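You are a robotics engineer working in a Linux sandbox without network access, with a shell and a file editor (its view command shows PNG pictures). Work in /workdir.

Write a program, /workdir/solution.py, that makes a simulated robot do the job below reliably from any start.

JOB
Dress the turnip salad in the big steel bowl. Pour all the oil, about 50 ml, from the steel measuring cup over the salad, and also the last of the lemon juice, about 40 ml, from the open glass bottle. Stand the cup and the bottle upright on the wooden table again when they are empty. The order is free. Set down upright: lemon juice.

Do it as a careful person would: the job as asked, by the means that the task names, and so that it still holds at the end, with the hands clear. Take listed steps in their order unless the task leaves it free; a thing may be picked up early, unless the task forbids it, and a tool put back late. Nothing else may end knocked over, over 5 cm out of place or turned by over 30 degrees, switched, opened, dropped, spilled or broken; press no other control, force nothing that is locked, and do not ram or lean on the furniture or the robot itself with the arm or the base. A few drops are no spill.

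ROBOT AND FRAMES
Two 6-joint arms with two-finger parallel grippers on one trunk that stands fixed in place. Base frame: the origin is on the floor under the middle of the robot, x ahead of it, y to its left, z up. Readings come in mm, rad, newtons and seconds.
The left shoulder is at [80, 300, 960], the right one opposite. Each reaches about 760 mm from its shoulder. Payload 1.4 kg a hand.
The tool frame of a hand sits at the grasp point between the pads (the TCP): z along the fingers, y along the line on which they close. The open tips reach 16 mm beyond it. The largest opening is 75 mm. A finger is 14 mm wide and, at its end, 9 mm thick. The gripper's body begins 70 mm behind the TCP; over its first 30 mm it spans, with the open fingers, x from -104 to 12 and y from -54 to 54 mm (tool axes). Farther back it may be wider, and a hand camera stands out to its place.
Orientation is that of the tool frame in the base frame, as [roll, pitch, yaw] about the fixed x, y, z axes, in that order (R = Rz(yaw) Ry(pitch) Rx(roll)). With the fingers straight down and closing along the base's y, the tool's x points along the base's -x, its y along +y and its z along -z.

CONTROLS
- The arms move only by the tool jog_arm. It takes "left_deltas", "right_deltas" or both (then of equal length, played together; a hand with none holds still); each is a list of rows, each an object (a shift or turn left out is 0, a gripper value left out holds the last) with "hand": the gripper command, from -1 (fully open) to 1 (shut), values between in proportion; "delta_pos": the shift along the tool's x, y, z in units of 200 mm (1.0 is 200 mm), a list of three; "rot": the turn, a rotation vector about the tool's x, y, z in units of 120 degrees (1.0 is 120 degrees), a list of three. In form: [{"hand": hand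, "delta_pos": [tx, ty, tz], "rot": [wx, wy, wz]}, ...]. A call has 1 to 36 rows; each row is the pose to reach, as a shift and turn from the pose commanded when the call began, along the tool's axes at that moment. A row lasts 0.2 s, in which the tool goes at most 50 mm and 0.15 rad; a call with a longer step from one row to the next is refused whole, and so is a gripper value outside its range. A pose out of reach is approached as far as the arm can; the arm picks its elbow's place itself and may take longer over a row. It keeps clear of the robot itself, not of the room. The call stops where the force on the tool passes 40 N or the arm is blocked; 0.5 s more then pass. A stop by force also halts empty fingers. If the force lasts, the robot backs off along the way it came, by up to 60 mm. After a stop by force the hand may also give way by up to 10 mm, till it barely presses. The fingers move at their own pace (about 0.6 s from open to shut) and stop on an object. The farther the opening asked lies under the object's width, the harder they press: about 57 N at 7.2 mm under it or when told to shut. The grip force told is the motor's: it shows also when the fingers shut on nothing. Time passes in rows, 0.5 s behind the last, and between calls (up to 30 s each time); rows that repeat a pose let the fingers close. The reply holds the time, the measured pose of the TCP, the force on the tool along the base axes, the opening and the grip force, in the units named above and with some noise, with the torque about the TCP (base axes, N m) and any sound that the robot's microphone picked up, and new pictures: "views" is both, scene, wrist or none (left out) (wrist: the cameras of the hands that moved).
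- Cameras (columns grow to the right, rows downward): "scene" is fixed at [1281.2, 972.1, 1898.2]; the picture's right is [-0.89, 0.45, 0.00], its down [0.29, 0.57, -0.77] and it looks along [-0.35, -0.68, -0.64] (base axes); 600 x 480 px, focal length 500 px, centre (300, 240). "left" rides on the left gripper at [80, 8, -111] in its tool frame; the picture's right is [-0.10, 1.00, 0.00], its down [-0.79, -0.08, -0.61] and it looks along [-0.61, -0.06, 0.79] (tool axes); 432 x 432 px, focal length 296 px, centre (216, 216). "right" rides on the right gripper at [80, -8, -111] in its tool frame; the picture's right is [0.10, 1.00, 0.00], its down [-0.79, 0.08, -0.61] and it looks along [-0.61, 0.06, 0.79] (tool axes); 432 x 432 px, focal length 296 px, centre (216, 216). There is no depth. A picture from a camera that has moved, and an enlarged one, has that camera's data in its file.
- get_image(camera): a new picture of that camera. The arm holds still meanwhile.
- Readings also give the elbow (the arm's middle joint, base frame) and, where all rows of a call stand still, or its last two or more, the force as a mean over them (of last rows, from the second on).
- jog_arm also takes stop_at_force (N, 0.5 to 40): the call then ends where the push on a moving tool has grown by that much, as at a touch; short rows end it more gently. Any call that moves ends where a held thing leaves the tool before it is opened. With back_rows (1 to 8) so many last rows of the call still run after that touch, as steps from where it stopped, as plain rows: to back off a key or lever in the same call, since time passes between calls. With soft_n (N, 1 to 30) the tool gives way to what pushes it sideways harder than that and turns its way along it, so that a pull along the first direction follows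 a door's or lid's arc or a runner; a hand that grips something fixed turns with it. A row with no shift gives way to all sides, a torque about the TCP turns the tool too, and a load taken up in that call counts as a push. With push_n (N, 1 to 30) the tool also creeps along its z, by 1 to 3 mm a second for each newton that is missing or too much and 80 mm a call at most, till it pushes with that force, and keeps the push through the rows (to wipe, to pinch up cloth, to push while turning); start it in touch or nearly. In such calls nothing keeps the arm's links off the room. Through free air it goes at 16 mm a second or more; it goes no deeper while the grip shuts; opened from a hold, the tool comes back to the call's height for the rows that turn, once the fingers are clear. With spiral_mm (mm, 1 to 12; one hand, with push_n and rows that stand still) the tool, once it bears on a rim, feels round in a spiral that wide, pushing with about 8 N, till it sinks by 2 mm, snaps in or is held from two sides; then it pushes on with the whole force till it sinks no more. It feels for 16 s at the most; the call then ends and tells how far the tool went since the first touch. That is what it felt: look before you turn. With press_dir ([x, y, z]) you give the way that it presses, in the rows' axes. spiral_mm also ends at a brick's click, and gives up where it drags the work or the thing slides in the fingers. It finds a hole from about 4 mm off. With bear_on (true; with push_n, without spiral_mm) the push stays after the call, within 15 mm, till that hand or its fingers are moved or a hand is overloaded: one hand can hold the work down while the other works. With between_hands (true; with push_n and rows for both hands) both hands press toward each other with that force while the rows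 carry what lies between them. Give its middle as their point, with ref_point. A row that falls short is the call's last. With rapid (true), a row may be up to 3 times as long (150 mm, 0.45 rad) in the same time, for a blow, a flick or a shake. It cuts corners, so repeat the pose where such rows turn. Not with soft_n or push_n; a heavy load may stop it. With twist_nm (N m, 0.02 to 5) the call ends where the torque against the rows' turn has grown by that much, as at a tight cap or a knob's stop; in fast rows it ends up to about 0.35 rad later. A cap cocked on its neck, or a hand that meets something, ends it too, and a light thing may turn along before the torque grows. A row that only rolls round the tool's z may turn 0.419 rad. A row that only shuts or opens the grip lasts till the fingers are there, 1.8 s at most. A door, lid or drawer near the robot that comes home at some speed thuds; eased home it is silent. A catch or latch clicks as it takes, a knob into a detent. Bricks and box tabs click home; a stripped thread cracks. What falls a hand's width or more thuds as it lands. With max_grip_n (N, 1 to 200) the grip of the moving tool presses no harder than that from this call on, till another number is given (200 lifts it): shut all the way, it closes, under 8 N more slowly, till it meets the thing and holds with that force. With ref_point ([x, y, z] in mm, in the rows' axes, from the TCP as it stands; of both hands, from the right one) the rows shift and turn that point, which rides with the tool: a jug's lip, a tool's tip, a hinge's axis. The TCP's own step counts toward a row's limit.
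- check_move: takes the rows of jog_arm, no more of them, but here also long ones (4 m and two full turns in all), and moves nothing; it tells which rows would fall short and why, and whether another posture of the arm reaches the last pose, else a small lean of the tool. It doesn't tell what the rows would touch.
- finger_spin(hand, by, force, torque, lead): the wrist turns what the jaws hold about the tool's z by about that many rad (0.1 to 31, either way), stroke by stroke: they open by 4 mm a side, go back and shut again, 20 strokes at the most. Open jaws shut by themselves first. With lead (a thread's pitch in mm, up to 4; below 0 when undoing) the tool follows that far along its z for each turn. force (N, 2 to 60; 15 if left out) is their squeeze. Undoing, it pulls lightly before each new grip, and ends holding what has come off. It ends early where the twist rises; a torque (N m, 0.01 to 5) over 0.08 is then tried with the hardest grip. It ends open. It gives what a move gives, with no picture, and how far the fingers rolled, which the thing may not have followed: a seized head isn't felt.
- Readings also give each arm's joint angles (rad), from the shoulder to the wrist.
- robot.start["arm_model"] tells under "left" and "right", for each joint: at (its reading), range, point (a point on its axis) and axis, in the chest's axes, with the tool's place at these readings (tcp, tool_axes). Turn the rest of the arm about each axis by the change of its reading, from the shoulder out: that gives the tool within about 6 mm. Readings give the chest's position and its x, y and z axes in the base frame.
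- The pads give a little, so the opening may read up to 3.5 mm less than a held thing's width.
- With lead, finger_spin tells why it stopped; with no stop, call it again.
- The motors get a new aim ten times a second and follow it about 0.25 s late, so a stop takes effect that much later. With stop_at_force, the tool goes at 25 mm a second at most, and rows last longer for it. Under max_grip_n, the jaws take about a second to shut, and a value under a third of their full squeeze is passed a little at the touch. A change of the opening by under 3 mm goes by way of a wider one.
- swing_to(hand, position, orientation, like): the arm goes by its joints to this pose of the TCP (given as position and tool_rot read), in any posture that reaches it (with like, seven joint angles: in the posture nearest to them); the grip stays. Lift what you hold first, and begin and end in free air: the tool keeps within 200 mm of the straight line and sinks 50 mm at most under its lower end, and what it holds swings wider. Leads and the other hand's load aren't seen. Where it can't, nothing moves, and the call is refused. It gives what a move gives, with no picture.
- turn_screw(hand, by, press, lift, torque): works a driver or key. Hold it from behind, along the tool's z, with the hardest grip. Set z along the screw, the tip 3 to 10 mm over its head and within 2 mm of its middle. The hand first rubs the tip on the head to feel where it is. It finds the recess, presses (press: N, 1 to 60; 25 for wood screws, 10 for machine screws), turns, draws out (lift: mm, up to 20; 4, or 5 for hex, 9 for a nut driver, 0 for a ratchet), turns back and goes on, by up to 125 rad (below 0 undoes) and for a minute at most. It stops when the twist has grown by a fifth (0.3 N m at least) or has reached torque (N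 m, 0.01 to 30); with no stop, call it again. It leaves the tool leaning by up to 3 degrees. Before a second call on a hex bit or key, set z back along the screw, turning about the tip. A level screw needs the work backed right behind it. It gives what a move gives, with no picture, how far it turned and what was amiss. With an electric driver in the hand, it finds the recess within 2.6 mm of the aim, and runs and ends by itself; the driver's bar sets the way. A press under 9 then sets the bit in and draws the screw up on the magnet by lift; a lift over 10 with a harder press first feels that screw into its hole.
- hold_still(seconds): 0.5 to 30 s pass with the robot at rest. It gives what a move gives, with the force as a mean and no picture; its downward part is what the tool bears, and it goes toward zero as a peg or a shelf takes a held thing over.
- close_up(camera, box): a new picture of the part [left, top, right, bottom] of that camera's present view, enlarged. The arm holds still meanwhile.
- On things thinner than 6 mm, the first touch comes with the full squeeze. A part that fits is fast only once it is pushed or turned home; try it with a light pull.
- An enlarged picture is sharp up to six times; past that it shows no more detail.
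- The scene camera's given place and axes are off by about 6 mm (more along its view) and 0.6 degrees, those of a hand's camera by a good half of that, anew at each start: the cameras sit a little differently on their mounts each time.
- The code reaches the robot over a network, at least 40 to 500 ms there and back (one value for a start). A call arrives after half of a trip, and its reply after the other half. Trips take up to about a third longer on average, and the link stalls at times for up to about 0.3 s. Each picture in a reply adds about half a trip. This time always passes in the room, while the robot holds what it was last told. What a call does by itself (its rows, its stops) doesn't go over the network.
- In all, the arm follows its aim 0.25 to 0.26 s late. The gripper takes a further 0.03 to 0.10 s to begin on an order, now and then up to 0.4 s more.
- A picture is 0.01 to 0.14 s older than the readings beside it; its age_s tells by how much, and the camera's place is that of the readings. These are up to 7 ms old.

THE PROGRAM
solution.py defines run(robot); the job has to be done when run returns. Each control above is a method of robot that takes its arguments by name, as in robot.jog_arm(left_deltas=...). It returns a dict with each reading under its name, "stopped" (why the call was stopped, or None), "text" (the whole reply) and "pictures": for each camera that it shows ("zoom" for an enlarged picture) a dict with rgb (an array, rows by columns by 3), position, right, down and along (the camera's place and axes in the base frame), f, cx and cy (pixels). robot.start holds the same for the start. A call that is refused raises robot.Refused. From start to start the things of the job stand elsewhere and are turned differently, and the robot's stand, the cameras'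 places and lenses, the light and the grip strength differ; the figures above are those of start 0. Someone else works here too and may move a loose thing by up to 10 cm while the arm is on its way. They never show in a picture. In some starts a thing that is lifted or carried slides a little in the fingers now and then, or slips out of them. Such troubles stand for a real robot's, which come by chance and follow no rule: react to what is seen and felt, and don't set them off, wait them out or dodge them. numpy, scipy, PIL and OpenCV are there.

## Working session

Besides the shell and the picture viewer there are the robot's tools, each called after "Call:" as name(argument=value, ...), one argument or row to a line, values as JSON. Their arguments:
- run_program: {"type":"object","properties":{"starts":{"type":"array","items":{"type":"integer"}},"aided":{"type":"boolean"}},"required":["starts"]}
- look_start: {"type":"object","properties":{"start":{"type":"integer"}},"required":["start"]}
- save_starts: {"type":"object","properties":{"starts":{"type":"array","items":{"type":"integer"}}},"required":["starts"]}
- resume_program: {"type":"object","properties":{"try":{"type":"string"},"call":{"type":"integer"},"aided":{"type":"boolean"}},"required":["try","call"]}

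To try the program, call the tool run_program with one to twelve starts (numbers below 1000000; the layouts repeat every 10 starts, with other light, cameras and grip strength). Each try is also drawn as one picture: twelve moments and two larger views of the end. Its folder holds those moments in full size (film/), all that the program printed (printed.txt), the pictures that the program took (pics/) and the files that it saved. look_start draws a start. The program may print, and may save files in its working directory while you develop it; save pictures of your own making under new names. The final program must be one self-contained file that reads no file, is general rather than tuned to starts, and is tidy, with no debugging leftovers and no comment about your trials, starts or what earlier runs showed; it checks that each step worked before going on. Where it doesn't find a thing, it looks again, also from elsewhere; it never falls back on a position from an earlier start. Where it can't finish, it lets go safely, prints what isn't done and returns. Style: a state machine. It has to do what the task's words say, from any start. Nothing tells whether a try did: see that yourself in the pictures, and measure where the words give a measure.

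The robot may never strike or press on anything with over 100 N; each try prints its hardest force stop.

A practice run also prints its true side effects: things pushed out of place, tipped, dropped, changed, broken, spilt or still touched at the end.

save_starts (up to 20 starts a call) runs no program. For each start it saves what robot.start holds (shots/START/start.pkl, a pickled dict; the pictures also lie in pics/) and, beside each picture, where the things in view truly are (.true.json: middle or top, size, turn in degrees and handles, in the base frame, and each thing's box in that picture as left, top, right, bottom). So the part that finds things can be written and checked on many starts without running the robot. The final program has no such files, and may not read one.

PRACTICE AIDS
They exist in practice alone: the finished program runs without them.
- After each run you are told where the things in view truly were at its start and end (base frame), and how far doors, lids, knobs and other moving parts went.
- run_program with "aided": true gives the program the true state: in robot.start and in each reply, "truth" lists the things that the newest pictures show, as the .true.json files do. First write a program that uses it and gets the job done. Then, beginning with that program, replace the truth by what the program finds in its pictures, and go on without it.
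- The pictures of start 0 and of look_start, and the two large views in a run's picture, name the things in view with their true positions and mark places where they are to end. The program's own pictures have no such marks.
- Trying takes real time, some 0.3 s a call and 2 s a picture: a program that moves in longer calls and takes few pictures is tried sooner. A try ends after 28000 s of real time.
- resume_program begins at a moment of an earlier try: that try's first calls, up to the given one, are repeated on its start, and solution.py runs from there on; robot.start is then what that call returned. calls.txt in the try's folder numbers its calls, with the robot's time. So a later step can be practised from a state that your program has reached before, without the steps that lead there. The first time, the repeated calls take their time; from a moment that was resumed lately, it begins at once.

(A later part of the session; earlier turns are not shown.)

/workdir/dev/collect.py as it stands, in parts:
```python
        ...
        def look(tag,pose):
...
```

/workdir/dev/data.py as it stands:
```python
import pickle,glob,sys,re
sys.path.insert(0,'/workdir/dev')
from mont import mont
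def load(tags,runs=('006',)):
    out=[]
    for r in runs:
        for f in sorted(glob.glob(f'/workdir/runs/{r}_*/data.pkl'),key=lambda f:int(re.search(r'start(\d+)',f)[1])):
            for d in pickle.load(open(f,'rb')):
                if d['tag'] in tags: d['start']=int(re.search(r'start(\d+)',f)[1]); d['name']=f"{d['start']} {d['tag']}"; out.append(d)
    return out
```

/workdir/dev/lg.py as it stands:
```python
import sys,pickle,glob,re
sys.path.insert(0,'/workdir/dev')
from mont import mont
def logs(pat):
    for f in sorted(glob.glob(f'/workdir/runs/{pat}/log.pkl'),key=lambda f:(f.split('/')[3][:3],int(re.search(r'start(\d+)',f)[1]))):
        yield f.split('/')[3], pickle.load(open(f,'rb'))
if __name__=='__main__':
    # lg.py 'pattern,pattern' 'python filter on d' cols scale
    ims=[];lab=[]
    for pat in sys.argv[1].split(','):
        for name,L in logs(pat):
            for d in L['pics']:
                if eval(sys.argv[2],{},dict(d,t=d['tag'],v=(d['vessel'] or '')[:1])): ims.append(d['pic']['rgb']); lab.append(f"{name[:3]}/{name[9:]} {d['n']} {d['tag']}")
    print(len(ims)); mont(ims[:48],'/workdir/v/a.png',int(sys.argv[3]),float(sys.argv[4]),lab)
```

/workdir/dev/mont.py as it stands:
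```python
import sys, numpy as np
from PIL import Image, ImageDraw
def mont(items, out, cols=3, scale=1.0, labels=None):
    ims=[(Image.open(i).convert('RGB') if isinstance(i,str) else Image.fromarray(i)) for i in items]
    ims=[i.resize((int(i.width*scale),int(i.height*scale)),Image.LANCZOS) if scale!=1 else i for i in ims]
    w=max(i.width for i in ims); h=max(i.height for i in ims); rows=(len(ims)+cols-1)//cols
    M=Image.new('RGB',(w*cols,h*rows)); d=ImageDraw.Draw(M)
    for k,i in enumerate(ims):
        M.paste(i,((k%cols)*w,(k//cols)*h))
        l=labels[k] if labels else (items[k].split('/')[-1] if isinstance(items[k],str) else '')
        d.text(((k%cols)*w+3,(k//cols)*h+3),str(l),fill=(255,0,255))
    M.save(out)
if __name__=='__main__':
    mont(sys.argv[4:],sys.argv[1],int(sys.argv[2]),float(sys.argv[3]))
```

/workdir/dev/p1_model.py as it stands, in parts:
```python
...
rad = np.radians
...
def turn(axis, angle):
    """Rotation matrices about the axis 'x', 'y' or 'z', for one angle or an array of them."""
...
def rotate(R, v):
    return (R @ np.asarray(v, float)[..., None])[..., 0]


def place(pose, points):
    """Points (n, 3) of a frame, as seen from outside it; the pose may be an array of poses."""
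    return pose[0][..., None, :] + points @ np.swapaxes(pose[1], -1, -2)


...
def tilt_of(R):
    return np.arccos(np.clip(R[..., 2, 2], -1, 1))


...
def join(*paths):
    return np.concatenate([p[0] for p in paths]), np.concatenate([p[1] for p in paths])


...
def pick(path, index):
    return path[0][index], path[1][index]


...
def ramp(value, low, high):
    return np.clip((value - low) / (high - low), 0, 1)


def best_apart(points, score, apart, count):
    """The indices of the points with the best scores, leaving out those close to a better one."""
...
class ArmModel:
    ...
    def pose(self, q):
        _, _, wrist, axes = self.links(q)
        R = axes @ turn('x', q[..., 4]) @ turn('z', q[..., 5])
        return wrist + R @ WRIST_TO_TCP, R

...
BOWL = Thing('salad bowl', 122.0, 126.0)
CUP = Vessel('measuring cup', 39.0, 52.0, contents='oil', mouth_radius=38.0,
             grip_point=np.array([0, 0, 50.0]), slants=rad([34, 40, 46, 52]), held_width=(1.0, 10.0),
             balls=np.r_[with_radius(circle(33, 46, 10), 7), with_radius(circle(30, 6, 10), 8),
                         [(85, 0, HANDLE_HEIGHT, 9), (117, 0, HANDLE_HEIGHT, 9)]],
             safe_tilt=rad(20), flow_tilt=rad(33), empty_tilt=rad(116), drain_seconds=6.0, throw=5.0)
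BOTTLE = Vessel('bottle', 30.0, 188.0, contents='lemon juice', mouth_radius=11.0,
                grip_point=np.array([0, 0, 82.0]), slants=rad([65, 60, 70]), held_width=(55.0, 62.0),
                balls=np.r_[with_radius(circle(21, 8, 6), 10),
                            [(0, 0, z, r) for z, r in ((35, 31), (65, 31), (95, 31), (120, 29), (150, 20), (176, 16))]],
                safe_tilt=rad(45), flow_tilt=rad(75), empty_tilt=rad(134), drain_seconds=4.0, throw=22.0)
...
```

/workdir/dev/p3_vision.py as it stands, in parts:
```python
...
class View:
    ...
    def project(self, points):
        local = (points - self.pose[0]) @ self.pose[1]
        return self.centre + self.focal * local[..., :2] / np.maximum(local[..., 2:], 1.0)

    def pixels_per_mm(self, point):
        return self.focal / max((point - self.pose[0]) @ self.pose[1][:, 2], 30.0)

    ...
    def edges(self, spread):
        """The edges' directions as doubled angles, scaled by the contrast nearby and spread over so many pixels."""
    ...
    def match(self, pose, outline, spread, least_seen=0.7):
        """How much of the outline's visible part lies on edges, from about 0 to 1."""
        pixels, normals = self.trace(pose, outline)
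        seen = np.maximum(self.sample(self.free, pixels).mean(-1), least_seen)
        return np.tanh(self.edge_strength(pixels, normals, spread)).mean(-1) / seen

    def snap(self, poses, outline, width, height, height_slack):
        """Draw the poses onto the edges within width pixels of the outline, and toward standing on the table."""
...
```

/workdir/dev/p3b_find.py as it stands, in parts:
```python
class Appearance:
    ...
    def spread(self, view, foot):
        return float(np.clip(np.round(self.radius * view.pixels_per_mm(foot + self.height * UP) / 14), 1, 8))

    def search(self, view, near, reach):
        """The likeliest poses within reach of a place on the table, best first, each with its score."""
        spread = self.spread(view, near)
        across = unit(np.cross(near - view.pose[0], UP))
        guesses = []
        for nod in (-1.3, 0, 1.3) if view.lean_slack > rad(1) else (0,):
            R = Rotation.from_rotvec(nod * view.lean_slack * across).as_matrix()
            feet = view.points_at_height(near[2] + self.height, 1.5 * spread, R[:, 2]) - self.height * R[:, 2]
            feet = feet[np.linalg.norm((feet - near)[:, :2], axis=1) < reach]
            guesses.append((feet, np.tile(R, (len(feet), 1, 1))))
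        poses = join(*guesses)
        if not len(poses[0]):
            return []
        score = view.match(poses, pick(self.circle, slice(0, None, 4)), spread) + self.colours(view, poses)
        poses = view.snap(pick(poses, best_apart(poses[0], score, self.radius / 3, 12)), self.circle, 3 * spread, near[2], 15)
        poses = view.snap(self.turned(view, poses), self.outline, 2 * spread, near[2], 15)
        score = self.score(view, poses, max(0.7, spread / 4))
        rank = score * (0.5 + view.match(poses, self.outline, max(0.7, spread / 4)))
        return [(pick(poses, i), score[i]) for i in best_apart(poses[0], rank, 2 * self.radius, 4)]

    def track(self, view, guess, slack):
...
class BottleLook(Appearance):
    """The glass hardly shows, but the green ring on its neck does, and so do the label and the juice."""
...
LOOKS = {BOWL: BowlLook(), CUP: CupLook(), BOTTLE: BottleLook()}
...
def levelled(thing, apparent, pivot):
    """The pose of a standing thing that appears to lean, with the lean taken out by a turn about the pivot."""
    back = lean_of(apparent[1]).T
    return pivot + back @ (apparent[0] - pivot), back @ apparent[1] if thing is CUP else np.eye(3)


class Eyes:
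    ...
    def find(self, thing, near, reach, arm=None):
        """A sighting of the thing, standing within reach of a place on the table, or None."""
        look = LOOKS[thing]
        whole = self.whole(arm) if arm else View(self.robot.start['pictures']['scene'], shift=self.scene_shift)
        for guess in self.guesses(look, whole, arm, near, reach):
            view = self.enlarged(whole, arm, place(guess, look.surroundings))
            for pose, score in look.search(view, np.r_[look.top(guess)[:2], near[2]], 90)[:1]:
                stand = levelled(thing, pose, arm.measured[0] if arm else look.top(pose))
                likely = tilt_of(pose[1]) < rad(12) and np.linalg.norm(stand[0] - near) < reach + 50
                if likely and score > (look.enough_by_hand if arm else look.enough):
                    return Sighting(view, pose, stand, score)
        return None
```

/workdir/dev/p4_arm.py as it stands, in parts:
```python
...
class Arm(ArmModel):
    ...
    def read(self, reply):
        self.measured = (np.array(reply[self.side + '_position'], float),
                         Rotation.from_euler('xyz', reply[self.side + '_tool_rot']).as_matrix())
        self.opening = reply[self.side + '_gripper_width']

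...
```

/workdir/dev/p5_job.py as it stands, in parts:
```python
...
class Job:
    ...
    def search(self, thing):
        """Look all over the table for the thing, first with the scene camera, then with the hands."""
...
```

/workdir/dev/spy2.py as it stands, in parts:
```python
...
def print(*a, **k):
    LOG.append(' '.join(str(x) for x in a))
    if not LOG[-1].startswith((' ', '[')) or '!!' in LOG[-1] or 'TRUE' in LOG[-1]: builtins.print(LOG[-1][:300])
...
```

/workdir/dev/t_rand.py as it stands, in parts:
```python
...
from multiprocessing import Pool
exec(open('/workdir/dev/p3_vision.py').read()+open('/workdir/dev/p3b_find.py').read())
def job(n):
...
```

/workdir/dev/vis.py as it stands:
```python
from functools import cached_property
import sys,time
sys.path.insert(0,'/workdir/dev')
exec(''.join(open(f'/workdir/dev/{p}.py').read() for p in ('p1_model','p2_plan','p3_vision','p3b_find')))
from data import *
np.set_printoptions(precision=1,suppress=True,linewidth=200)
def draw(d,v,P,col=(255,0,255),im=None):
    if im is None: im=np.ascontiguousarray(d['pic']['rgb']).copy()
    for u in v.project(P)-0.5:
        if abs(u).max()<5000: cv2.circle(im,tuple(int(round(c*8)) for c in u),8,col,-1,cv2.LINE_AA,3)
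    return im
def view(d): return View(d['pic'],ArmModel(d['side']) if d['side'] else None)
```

```bash
cd /workdir/dev; cat > st.py <<'EOF'
import sys,glob,re,collections,numpy as np
S=collections.defaultdict(list)
def vec(s): return np.array([float(x) for x in s.split()])
for pat in sys.argv[1].split(','):
  for f in sorted(glob.glob(f'/workdir/runs/{pat}/log.txt')):
    st='';ves='cup';k=0;name=f.split('/')[3][:3]+'/'+f.split('/')[3][9:]
    for l in open(f):
        m=re.match(r'\[\d+\] \d+s (\w+)',l)
        if m:
            st=m[1];k=0
            if st=='PARK': ves='bot'
            continue
        m=re.search(r'find (salad bowl|measuring cup|bottle) (\w+) (none|\[.*?\] score ([\d.]+).*?(?:liquid (\S+))?(?: err \[(.*?)\] yaw \d+)?)$',l.strip())
        if m and st!='SURVEY':
            key=(m[1],'scene' if m[2]=='scene' else 'hand',st)
            S[key].append((name,None if m[3]=='none' else float(m[4]),np.linalg.norm(vec(m[6])[:2]) if m[6] else 0))
        elif m and m[3]!='none': S[(m[1],m[2],st)].append((name,float(m[4]),np.linalg.norm(vec(m[6])[:2]) if m[6] else 0))
        m=re.search(r'track ([\d.]+) off \[(.*?)\]',l)
        if m: S[('track',ves,min(k,4))].append((name,float(m[1]),np.linalg.norm(vec(m[2])))); k+=1
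for k,v in sorted(S.items(),key=str):
    ok=[x for x in v if x[1] is not None]; sc=sorted(x[1] for x in ok); e=sorted(ok,key=lambda x:-x[2])
    print(k,len(v),'none',[x[0] for x in v if x[1] is None],'low',sc[:6],'med',np.median(sc),'err med %.0f'%np.median([x[2] for x in ok]),[(x[0],round(x[2])) for x in e[:3]])
EOF
python st.py '013_*,014_*'; grep -h -B1 "not where" ../runs/014_*/log.txt | grep track | cut -c1-70
```

```text
('bottle', 'hand', 'INSPECT') 18 none [] low [0.62, 0.63, 0.72, 0.75, 0.75, 0.75] med 0.77 err med 7 [('014/44', 15), ('013/24', 14), ('014/42', 13)]
('bottle', 'hand', 'SIGHT') 31 none ['014/45', '014/45', '014/46', '014/46'] low [0.55, 0.59, 0.59, 0.62, 0.63, 0.73] med 0.77 err med 10 [('014/43', 39), ('014/46', 35), ('014/42', 15)]
('bottle', 'scene', 'SURVEY') 26 none [] low [0.83, 0.85, 0.85, 0.85, 0.85, 0.85] med 0.865 err med 19 [('013/25', 31), ('013/25', 31), ('013/38', 29)]
('measuring cup', 'hand', 'INSPECT') 18 none [] low [0.87, 0.88, 0.89, 0.9, 0.9, 0.9] med 0.9 err med 6 [('013/31', 17), ('014/41', 14), ('014/46', 11)]
('measuring cup', 'hand', 'SIGHT') 27 none ['014/40'] low [0.8, 0.85, 0.88, 0.88, 0.88, 0.88] med 0.9 err med 6 [('013/31', 16), ('014/46', 11), ('014/41', 11)]
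('measuring cup', 'scene', 'SURVEY') 24 none [] low [0.77, 0.78, 0.87, 0.87, 0.88, 0.89] med 0.925 err med 14 [('013/25', 28), ('013/32', 25), ('014/44', 22)]
('salad bowl', 'hand', 'SIGHT') 53 none [] low [0.61, 0.62, 0.63, 0.67, 0.67, 0.68] med 0.81 err med 10 [('014/42', 60), ('014/40', 33), ('014/47', 31)]
('salad bowl', 'scene', 'CARRY') 142 none ['013/29'] low [0.5, 0.59, 0.6, 0.6, 0.62, 0.62] med 0.8 err med 10 [('013/31', 64), ('013/31', 45), ('013/31', 45)]
('salad bowl', 'scene', 'CARRY_BACK') 38 none ['013/29'] low [0.64, 0.65, 0.67, 0.68, 0.69, 0.69] med 0.79 err med 10 [('014/40', 44), ('013/31', 32), ('014/44', 29)]
('salad bowl', 'scene', 'SIGHT') 53 none [] low [0.73, 0.74, 0.75, 0.76, 0.76, 0.77] med 0.83 err med 12 [('013/31', 63), ('014/42', 61), ('013/31', 48)]
('salad bowl', 'scene', 'SURVEY') 28 none [] low [0.65, 0.74, 0.75, 0.75, 0.76, 0.76] med 0.825 err med 14 [('013/31', 57), ('013/31', 53), ('013/25', 38)]
('track', 'bot', 0) 27 none [] low [0.2, 0.2, 0.25, 0.25, 0.3, 0.45] med 0.51 err med 18 [('014/42', 70), ('014/41', 60), ('014/47', 57)]
('track', 'bot', 1) 20 none [] low [0.47, 0.47, 0.49, 0.49, 0.51, 0.52] med 0.545 err med 2 [('014/40', 7), ('014/47', 5), ('013/27', 5)]
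('track', 'bot', 2) 20 none [] low [0.52, 0.53, 0.54, 0.54, 0.54, 0.54] med 0.585 err med 2 [('014/44', 6), ('013/24', 5), ('013/27', 4)]
('track', 'bot', 3) 20 none [] low [0.48, 0.49, 0.5, 0.5, 0.51, 0.52] med 0.555 err med 1 [('014/47', 2), ('013/29', 2), ('013/31', 2)]
('track', 'bot', 4) 23 none [] low [0.49, 0.51, 0.51, 0.51, 0.51, 0.52] med 0.54 err med 1 [('013/27', 3), ('013/32', 3), ('013/25', 3)]
('track', 'cup', 0) 26 none [] low [0.29, 0.38, 0.45, 0.6, 0.83, 0.84] med 0.89 err med 11 [('014/44', 61), ('014/40', 54), ('014/47', 53)]
('track', 'cup', 1) 15 none [] low [0.81, 0.85, 0.86, 0.87, 0.89, 0.9] med 0.9 err med 2 [('014/41', 5), ('014/42', 3), ('013/30', 3)]
      [36] track 0.38 off [38.1 29.2 24.7] lean [ 0.1 -2.8] miss 2.8
      [118] track 0.45 off [31.7 50.2 -6.2] lean [-2.4  0. ] miss 2.3
      [112] track 0.51 off [55.2 42.1  9.2] lean [-3.1 -2.8] miss 0.8
      [38] track 0.88 off [-20.6 -43.7   7.8] lean [-0.9 -4. ] miss 2.
      [132] track 0.30 off [ 12.8 -11.7 -31.7] lean [-1.5  1.5] miss 1
      [37] track 0.29 off [-8.2 60.4  4.5] lean [-3.  -0.4] miss 1.1
      [136] track 0.25 off [ 5.8 11.8 14.8] lean [ 4.1 -2.3] miss 0.4
      [36] track 0.60 off [  4.6 -45.5  24.9] lean [3.5 2.1] miss 0.5
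      [132] track 0.20 off [ 11.2  15.7 -15.7] lean [5.5 3.9] miss 0.5
      [42] track 0.93 off [-50.  -12.3   5.6] lean [-0.6 -3.6] miss 1.
      [138] track 0.25 off [ -2.6  10.4 -45.7] lean [-1.4  5.9] miss 2
      [37] track 0.45 off [-3.2 20.6 49.1] lean [9.1 0.4] miss 1.4
      [131] track 0.20 off [ 43.8 -25.4  26.4] lean [-1.2 -4.6] miss 1
```

```bash
cd /workdir/dev; grep -h "find salad bowl" ../runs/014_start42/log.txt ../runs/013_start31/log.txt | cut -c1-120; python - <<'EOF'
from vis import *
from lg import logs
from mont import mont
ims=[];lab=[]
for name,L in logs('01[34]_*'):
    for d in L['pics']:
        f=d.get('found',('',))[0]
        if f in('salad bowl','bottle') and d['side']:
            thing=BOWL if f[0]=='s' else BOTTLE
            t=np.array(d['truth']['steel salad bowl' if f[0]=='s' else 'lemon juice bottle']['centre']); st=levelled(thing,d['found'][1],d['tool'][0]); e=st[0]-[t[0],t[1],890]
            if np.hypot(*e[:2])>24:
                v=view(d); ims.append(draw(d,v,place(d['found'][1],LOOKS[thing].outline[0]))); lab.append('%s %d %s lean %.0f'%(name,d['n'],e.round(),np.degrees(tilt_of(d['found'][1][1]))))
mont(ims[:12],'/workdir/v/a.png',4,0.8,lab)
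EOF
```

```text
      [3] find salad bowl scene none
      [5] find salad bowl scene [629.3 -23.3 867. ] score 0.85 lean 0.5 err [ 11.3  -1.3 -23. ] yaw 0
      [7] find salad bowl scene none
      [26] find salad bowl left [611.  -24.6 895.8] score 0.87 lean 2.4 err [-7.  -2.6  5.8] yaw 0
      [28] find salad bowl scene [628.5 -23.1 889.5] score 0.79 lean 0.4 err [10.5 -1.1 -0.5] yaw 0
      [47] find salad bowl scene [609.6 -24.2 895.7] score 0.84 lean 0.4 err [-8.4 -2.2  5.7] yaw 0
      [53] find salad bowl scene [610.  -24.4 896. ] score 0.83 lean 0.4 err [-8.  -2.4  6. ] yaw 0
      [56] find salad bowl scene [610.  -24.4 895.9] score 0.83 lean 0.4 err [-8.  -2.4  5.9] yaw 0
      [59] find salad bowl scene [609.9 -24.3 895.9] score 0.82 lean 0.4 err [-8.1 -2.3  5.9] yaw 0
      [62] find salad bowl scene [610.2 -24.4 896.1] score 0.79 lean 0.5 err [-7.8 -2.4  6.1] yaw 0
      [79] find salad bowl scene [610.  -24.3 896. ] score 0.80 lean 0.4 err [-8.  -2.3  6. ] yaw 0
      [103] find salad bowl right [561.9 -44.6 936.5] score 0.73 lean 2.6 err [-56.1 -22.6  46.5] yaw 0
      [105] find salad bowl scene [610.2 -24.3 896.1] score 0.82 lean 0.4 err [-7.8 -2.3  6.1] yaw 0
      [118] find salad bowl right [611.5  -9.7 898. ] score 0.82 lean 2.8 err [-6.5 12.3  8. ] yaw 0
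      [120] find salad bowl scene [561.4 -44.6 896.2] score 0.84 lean 0.5 err [-56.6 -22.6   6.2] yaw 0
      [146] find salad bowl scene [610.1  -9.3 899.2] score 0.84 lean 0.4 err [-7.9 12.7  9.2] yaw 0
      [151] find salad bowl scene [609.9  -9.3 899. ] score 0.85 lean 0.4 err [-8.1 12.7  9. ] yaw 0
      [154] find salad bowl scene [609.9  -9.3 899. ] score 0.85 lean 0.4 err [-8.1 12.7  9. ] yaw 0
      [157] find salad bowl scene [609.8  -9.2 899. ] score 0.85 lean 0.4 err [-8.2 12.8  9. ] yaw 0
      [161] find salad bowl scene [610.   -9.4 899.1] score 0.84 lean 0.4 err [-8.  12.6  9.1] yaw 0
      [177] find salad bowl scene [609.9  -9.3 899. ] score 0.85 lean 0.4 err [-8.1 12.7  9. ] yaw 0
      [5] find salad bowl scene none
      [7] find salad bowl scene [533.4 -69.8 890.4] score 0.78 lean 0.8 err [ -3.6 -56.8   0.4] yaw 0
      [9] find salad bowl scene [533.7 -66.3 892.5] score 0.81 lean 0.8 err [ -3.3 -53.3   2.5] yaw 0
      [31] find salad bowl left [532.5   3.4 896.7] score 0.87 lean 3.8 err [-4.5 16.4  6.7] yaw 0
      [33] find salad bowl scene [534.1 -61.3 893.2] score 0.79 lean 0.8 err [ -2.9 -48.3   3.2] yaw 0
      [56] find salad bowl scene [535.8  50.6 924.6] score 0.85 lean 0.8 err [-1.2 63.6 34.6] yaw 0
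      [62] find salad bowl scene [523.9   3.6 897.2] score 0.69 lean 0.4 err [-13.1  16.6   7.2] yaw 0
      [65] find salad bowl scene [532.  -12.5 886.6] score 0.74 lean 0.5 err [-5.   0.5 -3.4] yaw 0
      [84] find salad bowl scene [533.1   7.1 900.2] score 0.73 lean 0.8 err [-3.9 20.1 10.2] yaw 0
      [112] find salad bowl right [535.9 -10.6 887.6] score 0.90 lean 0.6 err [-1.1  2.4 -2.4] yaw 0
      [114] find salad bowl scene [535.8  50.2 924.3] score 0.87 lean 0.8 err [-1.2 63.2 34.3] yaw 0
      [145] find salad bowl scene [541.6  31.6 911.8] score 0.86 lean 0.8 err [ 4.6 44.6 21.8] yaw 0
      [151] find salad bowl scene [541.6  31.3 911.7] score 0.88 lean 0.8 err [ 4.6 44.3 21.7] yaw 0
      [156] find salad bowl scene [540.8  20.2 904.9] score 0.86 lean 1.0 err [ 3.8 33.2 14.9] yaw 0
      [173] find salad bowl scene [540.8  18.7 905. ] score 0.86 lean 0.7 err [ 3.8 31.7 15. ] yaw 0
```

View /workdir/v/a.png

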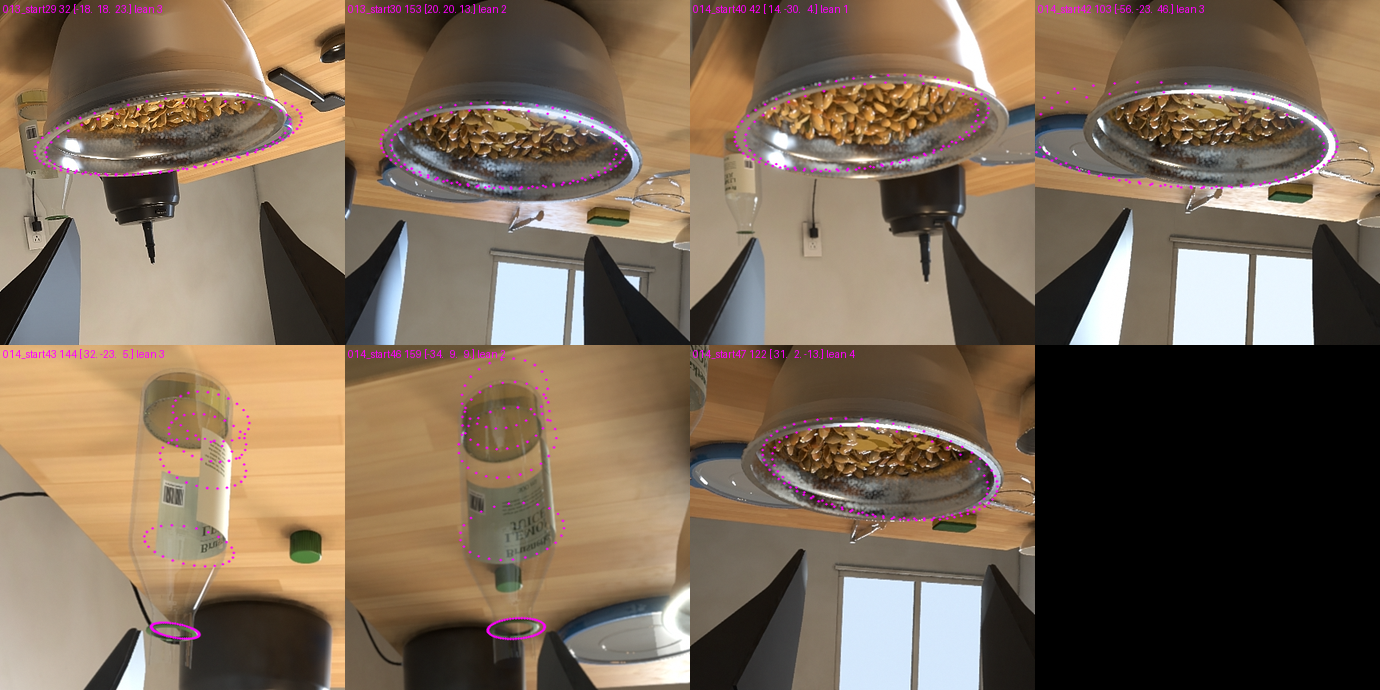

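```bash
cd /workdir/dev; cat > t_fit2.py <<'EOF'
from vis import *
from lg import logs
import pickle,os
from multiprocessing import Pool
np.set_printoptions(precision=0,suppress=True,linewidth=200)
TH={'salad bowl':(BOWL,'steel salad bowl'),'bottle':(BOTTLE,'lemon juice bottle'),'measuring cup':(CUP,'measuring cup')}
if not os.path.exists('/tmp/fits.pkl'):
    D=[]
    for name,L in logs('01[234]_*'):
        for d in L['pics']:
            f=d.get('found',('',))[0]
            if f in TH and d['side']:
                T=d['truth'][TH[f][1]]; t=np.array(T['centre']); t[2]=890
                if f[0]=='m': t-=43.5*turn('z',rad(T['yaw']))[:,0]
                D.append((name[:3]+'/'+name[9:],{k:d[k] for k in('pic','side','found','tool','n','pours')},t,f))
    pickle.dump(D,open('/tmp/fits.pkl','wb'))
D=pickle.load(open('/tmp/fits.pkl','rb'))
def polish(self, view, pose, height, rounds=2, n=3000, keep=16):
    random=np.random.default_rng(0); spread=self.spread(view,pose[0]); fine=max(0.7,spread/4)
    for _ in range(rounds):
        top=self.top(pose); ray=top-view.pose[0]
        lean=Rotation.from_rotvec(random.normal(0,view.lean_slack*0.8,(n,3))*[1,1,0]).as_matrix()
        tops=top+ray*random.normal(0,0.07,(n,1))+random.normal(0,self.radius/10,(n,3))
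        poses=join((pose[0][None],pose[1][None]),(tops+rotate(lean,pose[0]-top),lean@pose[1]))
        rough=view.match(poses,self.outline,max(spread/2,1.5))
        idx=[0]+best_apart(np.c_[poses[0],200*poses[1][:,:2,2]],rough,self.radius/8,keep)
        poses=view.snap(pick(poses,idx),self.outline,1.5*spread,height,15)
        score=self.score(view,poses,fine); rank=score*(0.5+view.match(poses,self.outline,fine)); i=np.argmax(rank); pose=pick(poses,i)
    return pose,score[i]
def job(i):
    name,d,t,f=D[i]; thing=TH[f][0]; look=LOOKS[thing]; v=view(d); p=d['found'][1]
    s0=look.score(v,(p[0][None],p[1][None]),max(0.7,look.spread(v,p[0])/4))[0]
    t0=time.time(); q,s=polish(look,v,p,890); dt=time.time()-t0
    e=[levelled(thing,x,d['tool'][0])[0]-t for x in (p,q)]
    return f,name,d['n'],s0,s,e[0],e[1],dt
if __name__=='__main__':
    with Pool(2) as P: R=P.map(job,range(len(D)))
    for f in TH:
        r=[x for x in R if x[0]==f]; e0=np.array([np.hypot(*x[5][:2]) for x in r]); e1=np.array([np.hypot(*x[6][:2]) for x in r])
        print(f,len(r),'err %.1f -> %.1f'%(e0.mean(),e1.mean()),np.sort(e0)[-6:],np.sort(e1)[-6:],'score',np.sort([x[3]*100 for x in r])[:5],np.sort([x[4]*100 for x in r])[:5],'t %.2f'%np.mean([x[7] for x in r]))
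        for k in np.argsort(-e1)[:3]: print('    ',r[k][1:3],'%.2f %.2f'%r[k][3:5],r[k][5],r[k][6])
EOF
OMP_NUM_THREADS=1 python t_fit2.py
```

```text
salad bowl 74 err 11.1 -> 9.2 [22. 25. 28. 31. 33. 61.] [17. 18. 18. 19. 24. 57.] score [61. 62. 63. 67. 67.] [70. 70. 71. 72. 72.] t 0.51
     ('014/42', 103) 0.73 0.74 [-56. -23.  46.] [-53. -20.  50.]
     ('014/45', 123) 0.67 0.78 [ 10. -17. -10.] [ 17. -17. -16.]
     ('014/45', 138) 0.84 0.84 [ 11. -16. -10.] [ 10. -16. -10.]
bottle 65 err 9.2 -> 7.9 [15. 15. 16. 35. 36. 39.] [14. 15. 15. 15. 16. 20.] score [55. 59. 59. 62. 62.] [54. 59. 61. 62. 62.] t 0.62
     ('014/46', 159) 0.55 0.61 [-34.   9.   9.] [-18.  10.  -0.]
     ('012/24', 188) 0.71 0.70 [-2. 16. -0.] [-2. 16. -1.]
     ('012/24', 172) 0.79 0.78 [ 35.   9. -22.] [-2. 15. -2.]
measuring cup 64 err 6.2 -> 6.1 [11. 12. 13. 14. 16. 17.] [11. 12. 13. 14. 16. 17.] score [80. 85. 87. 88. 88.] [80. 85. 87. 88. 88.] t 0.47
     ('013/31', 107) 0.89 0.89 [-8. 15.  6.] [-8. 15.  5.]
     ('013/31', 37) 0.89 0.89 [-7. 14.  5.] [-7. 14.  5.]
     ('014/41', 104) 0.90 0.90 [-2. 14.  3.] [-2. 14.  2.]
```

```bash
cd /workdir/dev; cat > t_fit3.py <<'EOF'
from t_fit2 import *
from mont import mont
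name,d,t,f=[x for x in D if x[0]=='014/42' and x[1]['n']==103][0]
v=view(d); look=LOOKS[BOWL]; ims=[]
for near in (t,t+[20,0,0],t+[-30,-10,0]):
    for p,s in look.search(v,near,90)[:1]:
        q,s2=polish(look,v,p,890)
        print(levelled(BOWL,p,d['tool'][0])[0]-t,'%.2f'%s,levelled(BOWL,q,d['tool'][0])[0]-t,'%.2f %.2f'%(s2,v.match((q[0][None],q[1][None]),look.outline,2.0)[0]),look.spread(v,p[0]))
        ims.append(draw(d,v,place(q,look.outline[0])))
for dx in (0,20):
  q,s2=polish(look,v,(t+[dx,0,0],np.eye(3)),890); print(levelled(BOWL,q,d['tool'][0])[0]-t,'%.2f %.2f'%(s2,v.match((q[0][None],q[1][None]),look.outline,2.0)[0])); ims.append(draw(d,v,place(q,look.outline[0])))
mont(ims,'/workdir/v/a.png',3,1)
EOF
OMP_NUM_THREADS=1 python t_fit3.py
```

```text
[-6. 11.  7.] 0.83 [-7. 12.  8.] 0.84 0.82 8.0
[-6. 11.  7.] 0.83 [-7. 12.  8.] 0.84 0.82 8.0
[-80. -43.  54.] 0.71 [-70. -33.  52.] 0.74 0.71 8.0
[-7. 12.  8.] 0.84 0.83
[-7. 12.  8.] 0.84 0.82
```

```bash
cd /workdir/dev; python - <<'EOF'
def rep(a,b):
    global s
    assert s.count(a)==1,(a,s.count(a))
    s=s.replace(a,b)
s=open('p3_vision.py').read()
open('old/p3_v4.py','w').write(s)
s=open('p3b_find.py').read()
open('old/p3b_v4.py','w').write(s)
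rep("""        score = self.score(view, poses, max(0.7, spread / 4))
        rank = score * (0.5 + view.match(poses, self.outline, max(0.7, spread / 4)))
        return [(pick(poses, i), score[i]) for i in best_apart(poses[0], rank, 2 * self.radius, 4)]
""","""        return self.ranked(view, poses, spread, near[2])

    def ranked(self, view, poses, spread, height):
        fine = max(0.7, spread / 4)
        score = self.score(view, poses, fine)
        above_table = view.pose[0][2] + ((poses[0] - view.pose[0]) * poses[1][..., 2]).sum(-1) - height
        rank = score * (0.5 + view.match(poses, self.outline, fine)) * (1 - 0.2 * ramp(np.abs(above_table), 25, 60))
        return [(pick(poses, i), score[i]) for i in best_apart(poses[0], rank, 2 * self.radius, 4)]

    def refit(self, view, pose, height):
        \"\"\"The best fit round about the pose, and its score: parts of an outline may have caught on wrong edges.\"\"\"
        random, spread = np.random.default_rng(0), self.spread(view, pose[0])
        for _ in range(2):
            top = self.top(pose)
            lean = Rotation.from_rotvec(random.normal(0, 0.8 * view.lean_slack, (3000, 3)) * [1, 1, 0]).as_matrix()
            tops = top + (top - view.pose[0]) * random.normal(0, 0.09, (3000, 1)) + random.normal(0, self.radius / 10, (3000, 3))
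            poses = tops + rotate(lean, pose[0] - top), lean @ pose[1]
            rough = view.match(poses, self.outline, max(spread / 2, 1.5))
            poses = join(pick(pose, None), pick(poses, best_apart(poses[0], rough, self.radius / 8, 16)))
            pose, score = self.ranked(view, view.snap(poses, self.outline, 1.5 * spread, height, 15), spread, height)[0]
        return pose, score
""")
rep("""            for pose, score in look.search(view, np.r_[look.top(guess)[:2], near[2]], 90)[:1]:
""","""            for pose, _ in look.search(view, np.r_[look.top(guess)[:2], near[2]], 80 + look.radius / 2)[:1]:
                pose, score = look.refit(view, pose, near[2])
""")
open('p3b_find.py','w').write(s)
s=open('t_fit2.py').read()
rep("q,s=polish(look,v,p,890);","q,s=look.refit(v,look.search(v,np.r_[look.top(p)[:2]+np.random.RandomState(i).normal(0,12,2),890],80+look.radius/2)[0][0],890);")
open('t_fit2.py','w').write(s)
EOF
OMP_NUM_THREADS=1 python t_fit2.py
```

```text
salad bowl 74 err 11.1 -> 8.9 [22. 25. 28. 31. 33. 61.] [17. 18. 19. 19. 19. 20.] score [61. 62. 63. 67. 67.] [68. 70. 70. 71. 73.] t 0.77
     ('014/45', 123) 0.67 0.76 [ 10. -17. -10.] [ 10. -17. -10.]
     ('013/29', 157) 0.83 0.85 [3. 9. 0.] [ 9. 17. -5.]
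     ('014/45', 138) 0.84 0.83 [ 11. -16. -10.] [ 10. -16. -10.]
bottle 65 err 9.2 -> 7.9 [15. 15. 16. 35. 36. 39.] [14. 14. 15. 15. 16. 21.] score [55. 59. 59. 62. 62.] [55. 59. 59. 61. 62.] t 1.13
     ('014/46', 159) 0.55 0.61 [-34.   9.   9.] [-19.   9.  -1.]
     ('012/24', 188) 0.71 0.73 [-2. 16. -0.] [-2. 16. -0.]
     ('012/24', 172) 0.79 0.78 [ 35.   9. -22.] [-2. 15. -3.]
measuring cup 64 err 6.2 -> 6.1 [11. 12. 13. 14. 16. 17.] [11. 12. 13. 14. 16. 17.] score [80. 85. 87. 88. 88.] [80. 85. 87. 88. 88.] t 0.90
     ('013/31', 107) 0.89 0.89 [-8. 15.  6.] [-8. 15.  5.]
     ('013/31', 37) 0.89 0.89 [-7. 14.  5.] [-7. 14.  5.]
     ('014/41', 104) 0.90 0.90 [-2. 14.  3.] [-2. 14.  2.]
```

```bash
cd /workdir/dev; cat > t_false.py <<'EOF'
from t_fit2 import *
from mont import mont
P=[]
for name,L in logs('01[34]_*'):
    for d in L['pics']:
        if d['zoom'] and not d['tag'].startswith('dbg') and (d['side'] or d['tag']=='SURVEY'): P.append((name[:3]+'/'+name[9:],d))
rs=np.random.RandomState(0); P=[P[i] for i in rs.permutation(len(P))[:int(sys.argv[1])]]
def job2(i):
    name,d=P[i]; v=view(d); out=[]
    for f,(thing,tn) in TH.items():
        look=LOOKS[thing]; ray=v.pose[1]@[0,-0.15*v.size[1]/v.focal*(thing is not BOTTLE and bool(d['side'])),1]
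        if ray[2]>-0.1: continue
        near=v.pose[0]+ray*(890+look.height-v.pose[0][2])/ray[2]; near[2]=890
        if np.linalg.norm(near-[560,0,890])>800: continue
        for p,_ in look.search(v,near,80+look.radius/2)[:1]:
            q,s=look.refit(v,p,890); st=levelled(thing,q,d['tool'][0] if d['side'] else look.top(q))
            t=np.array(d['truth'][tn]['centre']); px=np.linalg.norm(v.project(look.top(q))-v.project(np.r_[t[:2],890+look.height]))/v.pixels_per_mm(t)
            if px>90 and tilt_of(q[1])<rad(12) and np.linalg.norm(st[0]-near)<200: out.append((f,bool(d['side']),round(float(s),2),name,d['n'],i,q))
    return out
if __name__=='__main__':
    with Pool(2) as W: R=sum(W.map(job2,range(len(P))),[])
    ims=[];lab=[]
    for f in TH:
        for hand in (True,False):
            r=sorted([x for x in R if x[0]==f and x[1]==hand],key=lambda x:-x[2]); print(f,hand,len(r),[x[2:5] for x in r[:5]])
            for x in r[:2]:
                d=P[x[5]][1]; ims.append(cv2.resize(draw(d,view(d),place(x[6],LOOKS[TH[f][0]].outline[0])),(300,300))); lab.append('%s %s'%(f,x[2]))
    mont(ims,'/workdir/v/a.png',4,1,lab)
EOF
time OMP_NUM_THREADS=1 python t_false.py 330
```

```text
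salad bowl True 40 [(0.61, '014/41', 104), (0.57, '013/31', 112), (0.53, '014/47', 143), (0.51, '013/31', 37), (0.44, '014/40', 51)]
salad bowl False 53 [(0.34, '013/31', 3), (0.32, '013/31', 10), (0.31, '013/31', 4), (0.27, '013/36', 9), (0.27, '014/44', 14)]
bottle True 48 [(0.36, '014/40', 162), (0.36, '014/47', 48), (0.35, '014/40', 52), (0.35, '014/44', 122), (0.34, '014/40', 163)]
bottle False 115 [(0.42, '014/46', 6), (0.34, '014/46', 12), (0.25, '014/43', 17), (0.24, '013/31', 3), (0.22, '014/43', 16)]
measuring cup True 27 [(0.6, '013/29', 119), (0.57, '014/47', 143), (0.56, '014/47', 128), (0.56, '013/32', 188), (0.56, '013/31', 36)]
measuring cup False 111 [(0.48, '013/25', 6), (0.48, '013/25', 21), (0.45, '013/25', 17), (0.44, '013/25', 9), (0.44, '013/25', 24)]
real	6m4.900s
user	9m54.504s
sys	0m6.890s
```

View /workdir/v/a.png

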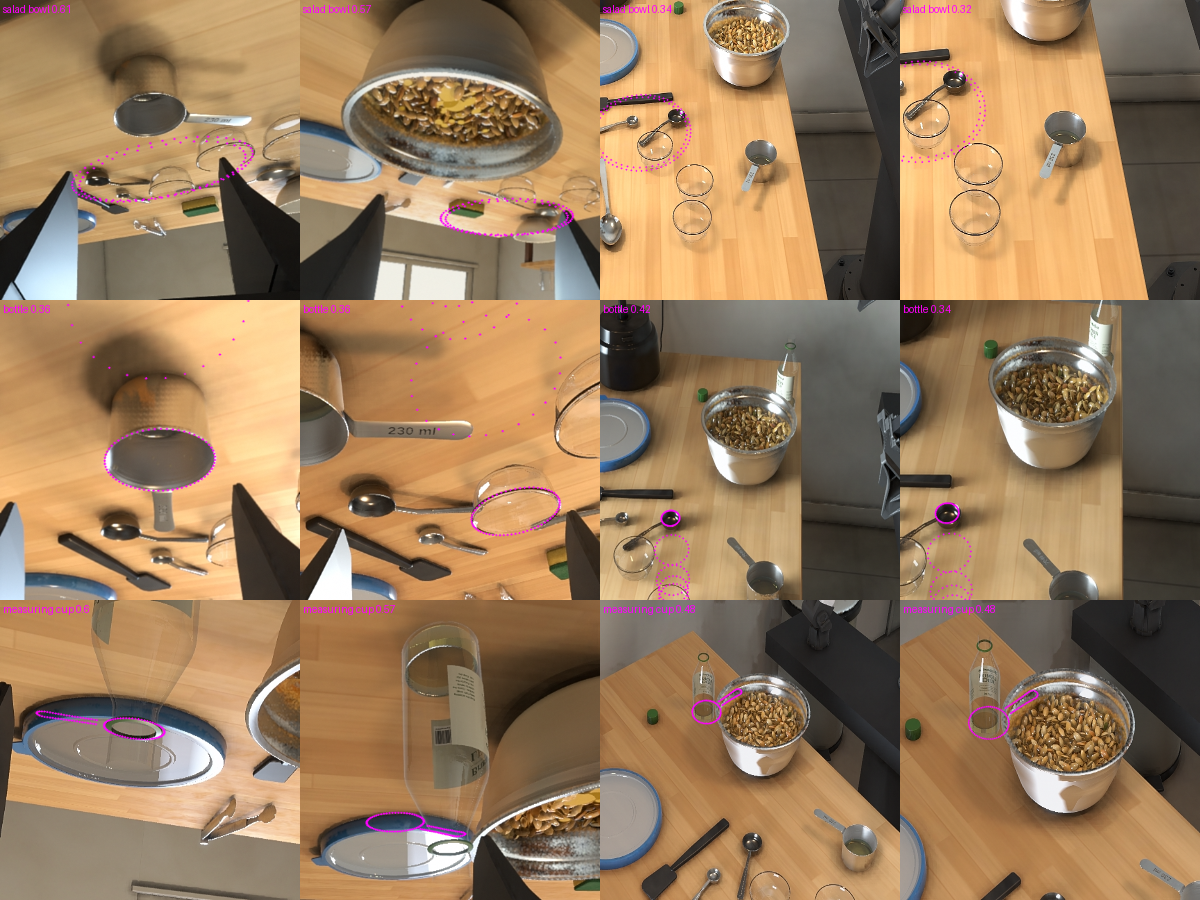

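```bash
cd /workdir/dev; for f in ../runs/013_*/log.txt ../runs/014_*/log.txt; do awk '/ALIGN/{k=0} /PARK/{b=1} /track/{ if(b&&k==0) printf "%s ", $3; k++}' $f; done; echo; python - <<'EOF'
from vis import *
from lg import logs
from mont import mont
ims=[];lab=[]
for name,L in logs('01[34]_*'):
    last=''
    for d in L['pics']:
        if d['tag']=='ALIGN' and d['vessel']=='bottle' and last!='ALIGN':
            v=view(d); ims.append(draw(d,v,place(d['found'][1],BottleLook.close_outline[0]))[:330]); lab.append('%s %d'%(name[9:],d['n']))
        last=d['tag']
mont(ims[3:27],'/workdir/v/b.png',6,0.6,lab[3:])
EOF
```

```text
0.49 0.54 0.57 0.49 0.58 0.55 0.60 0.46 0.63 0.53 0.58 0.57 0.59 0.45 0.46 0.51 0.61 0.30 0.53 0.25 0.50 0.20 0.57 0.25 0.45 0.20 0.51 
```

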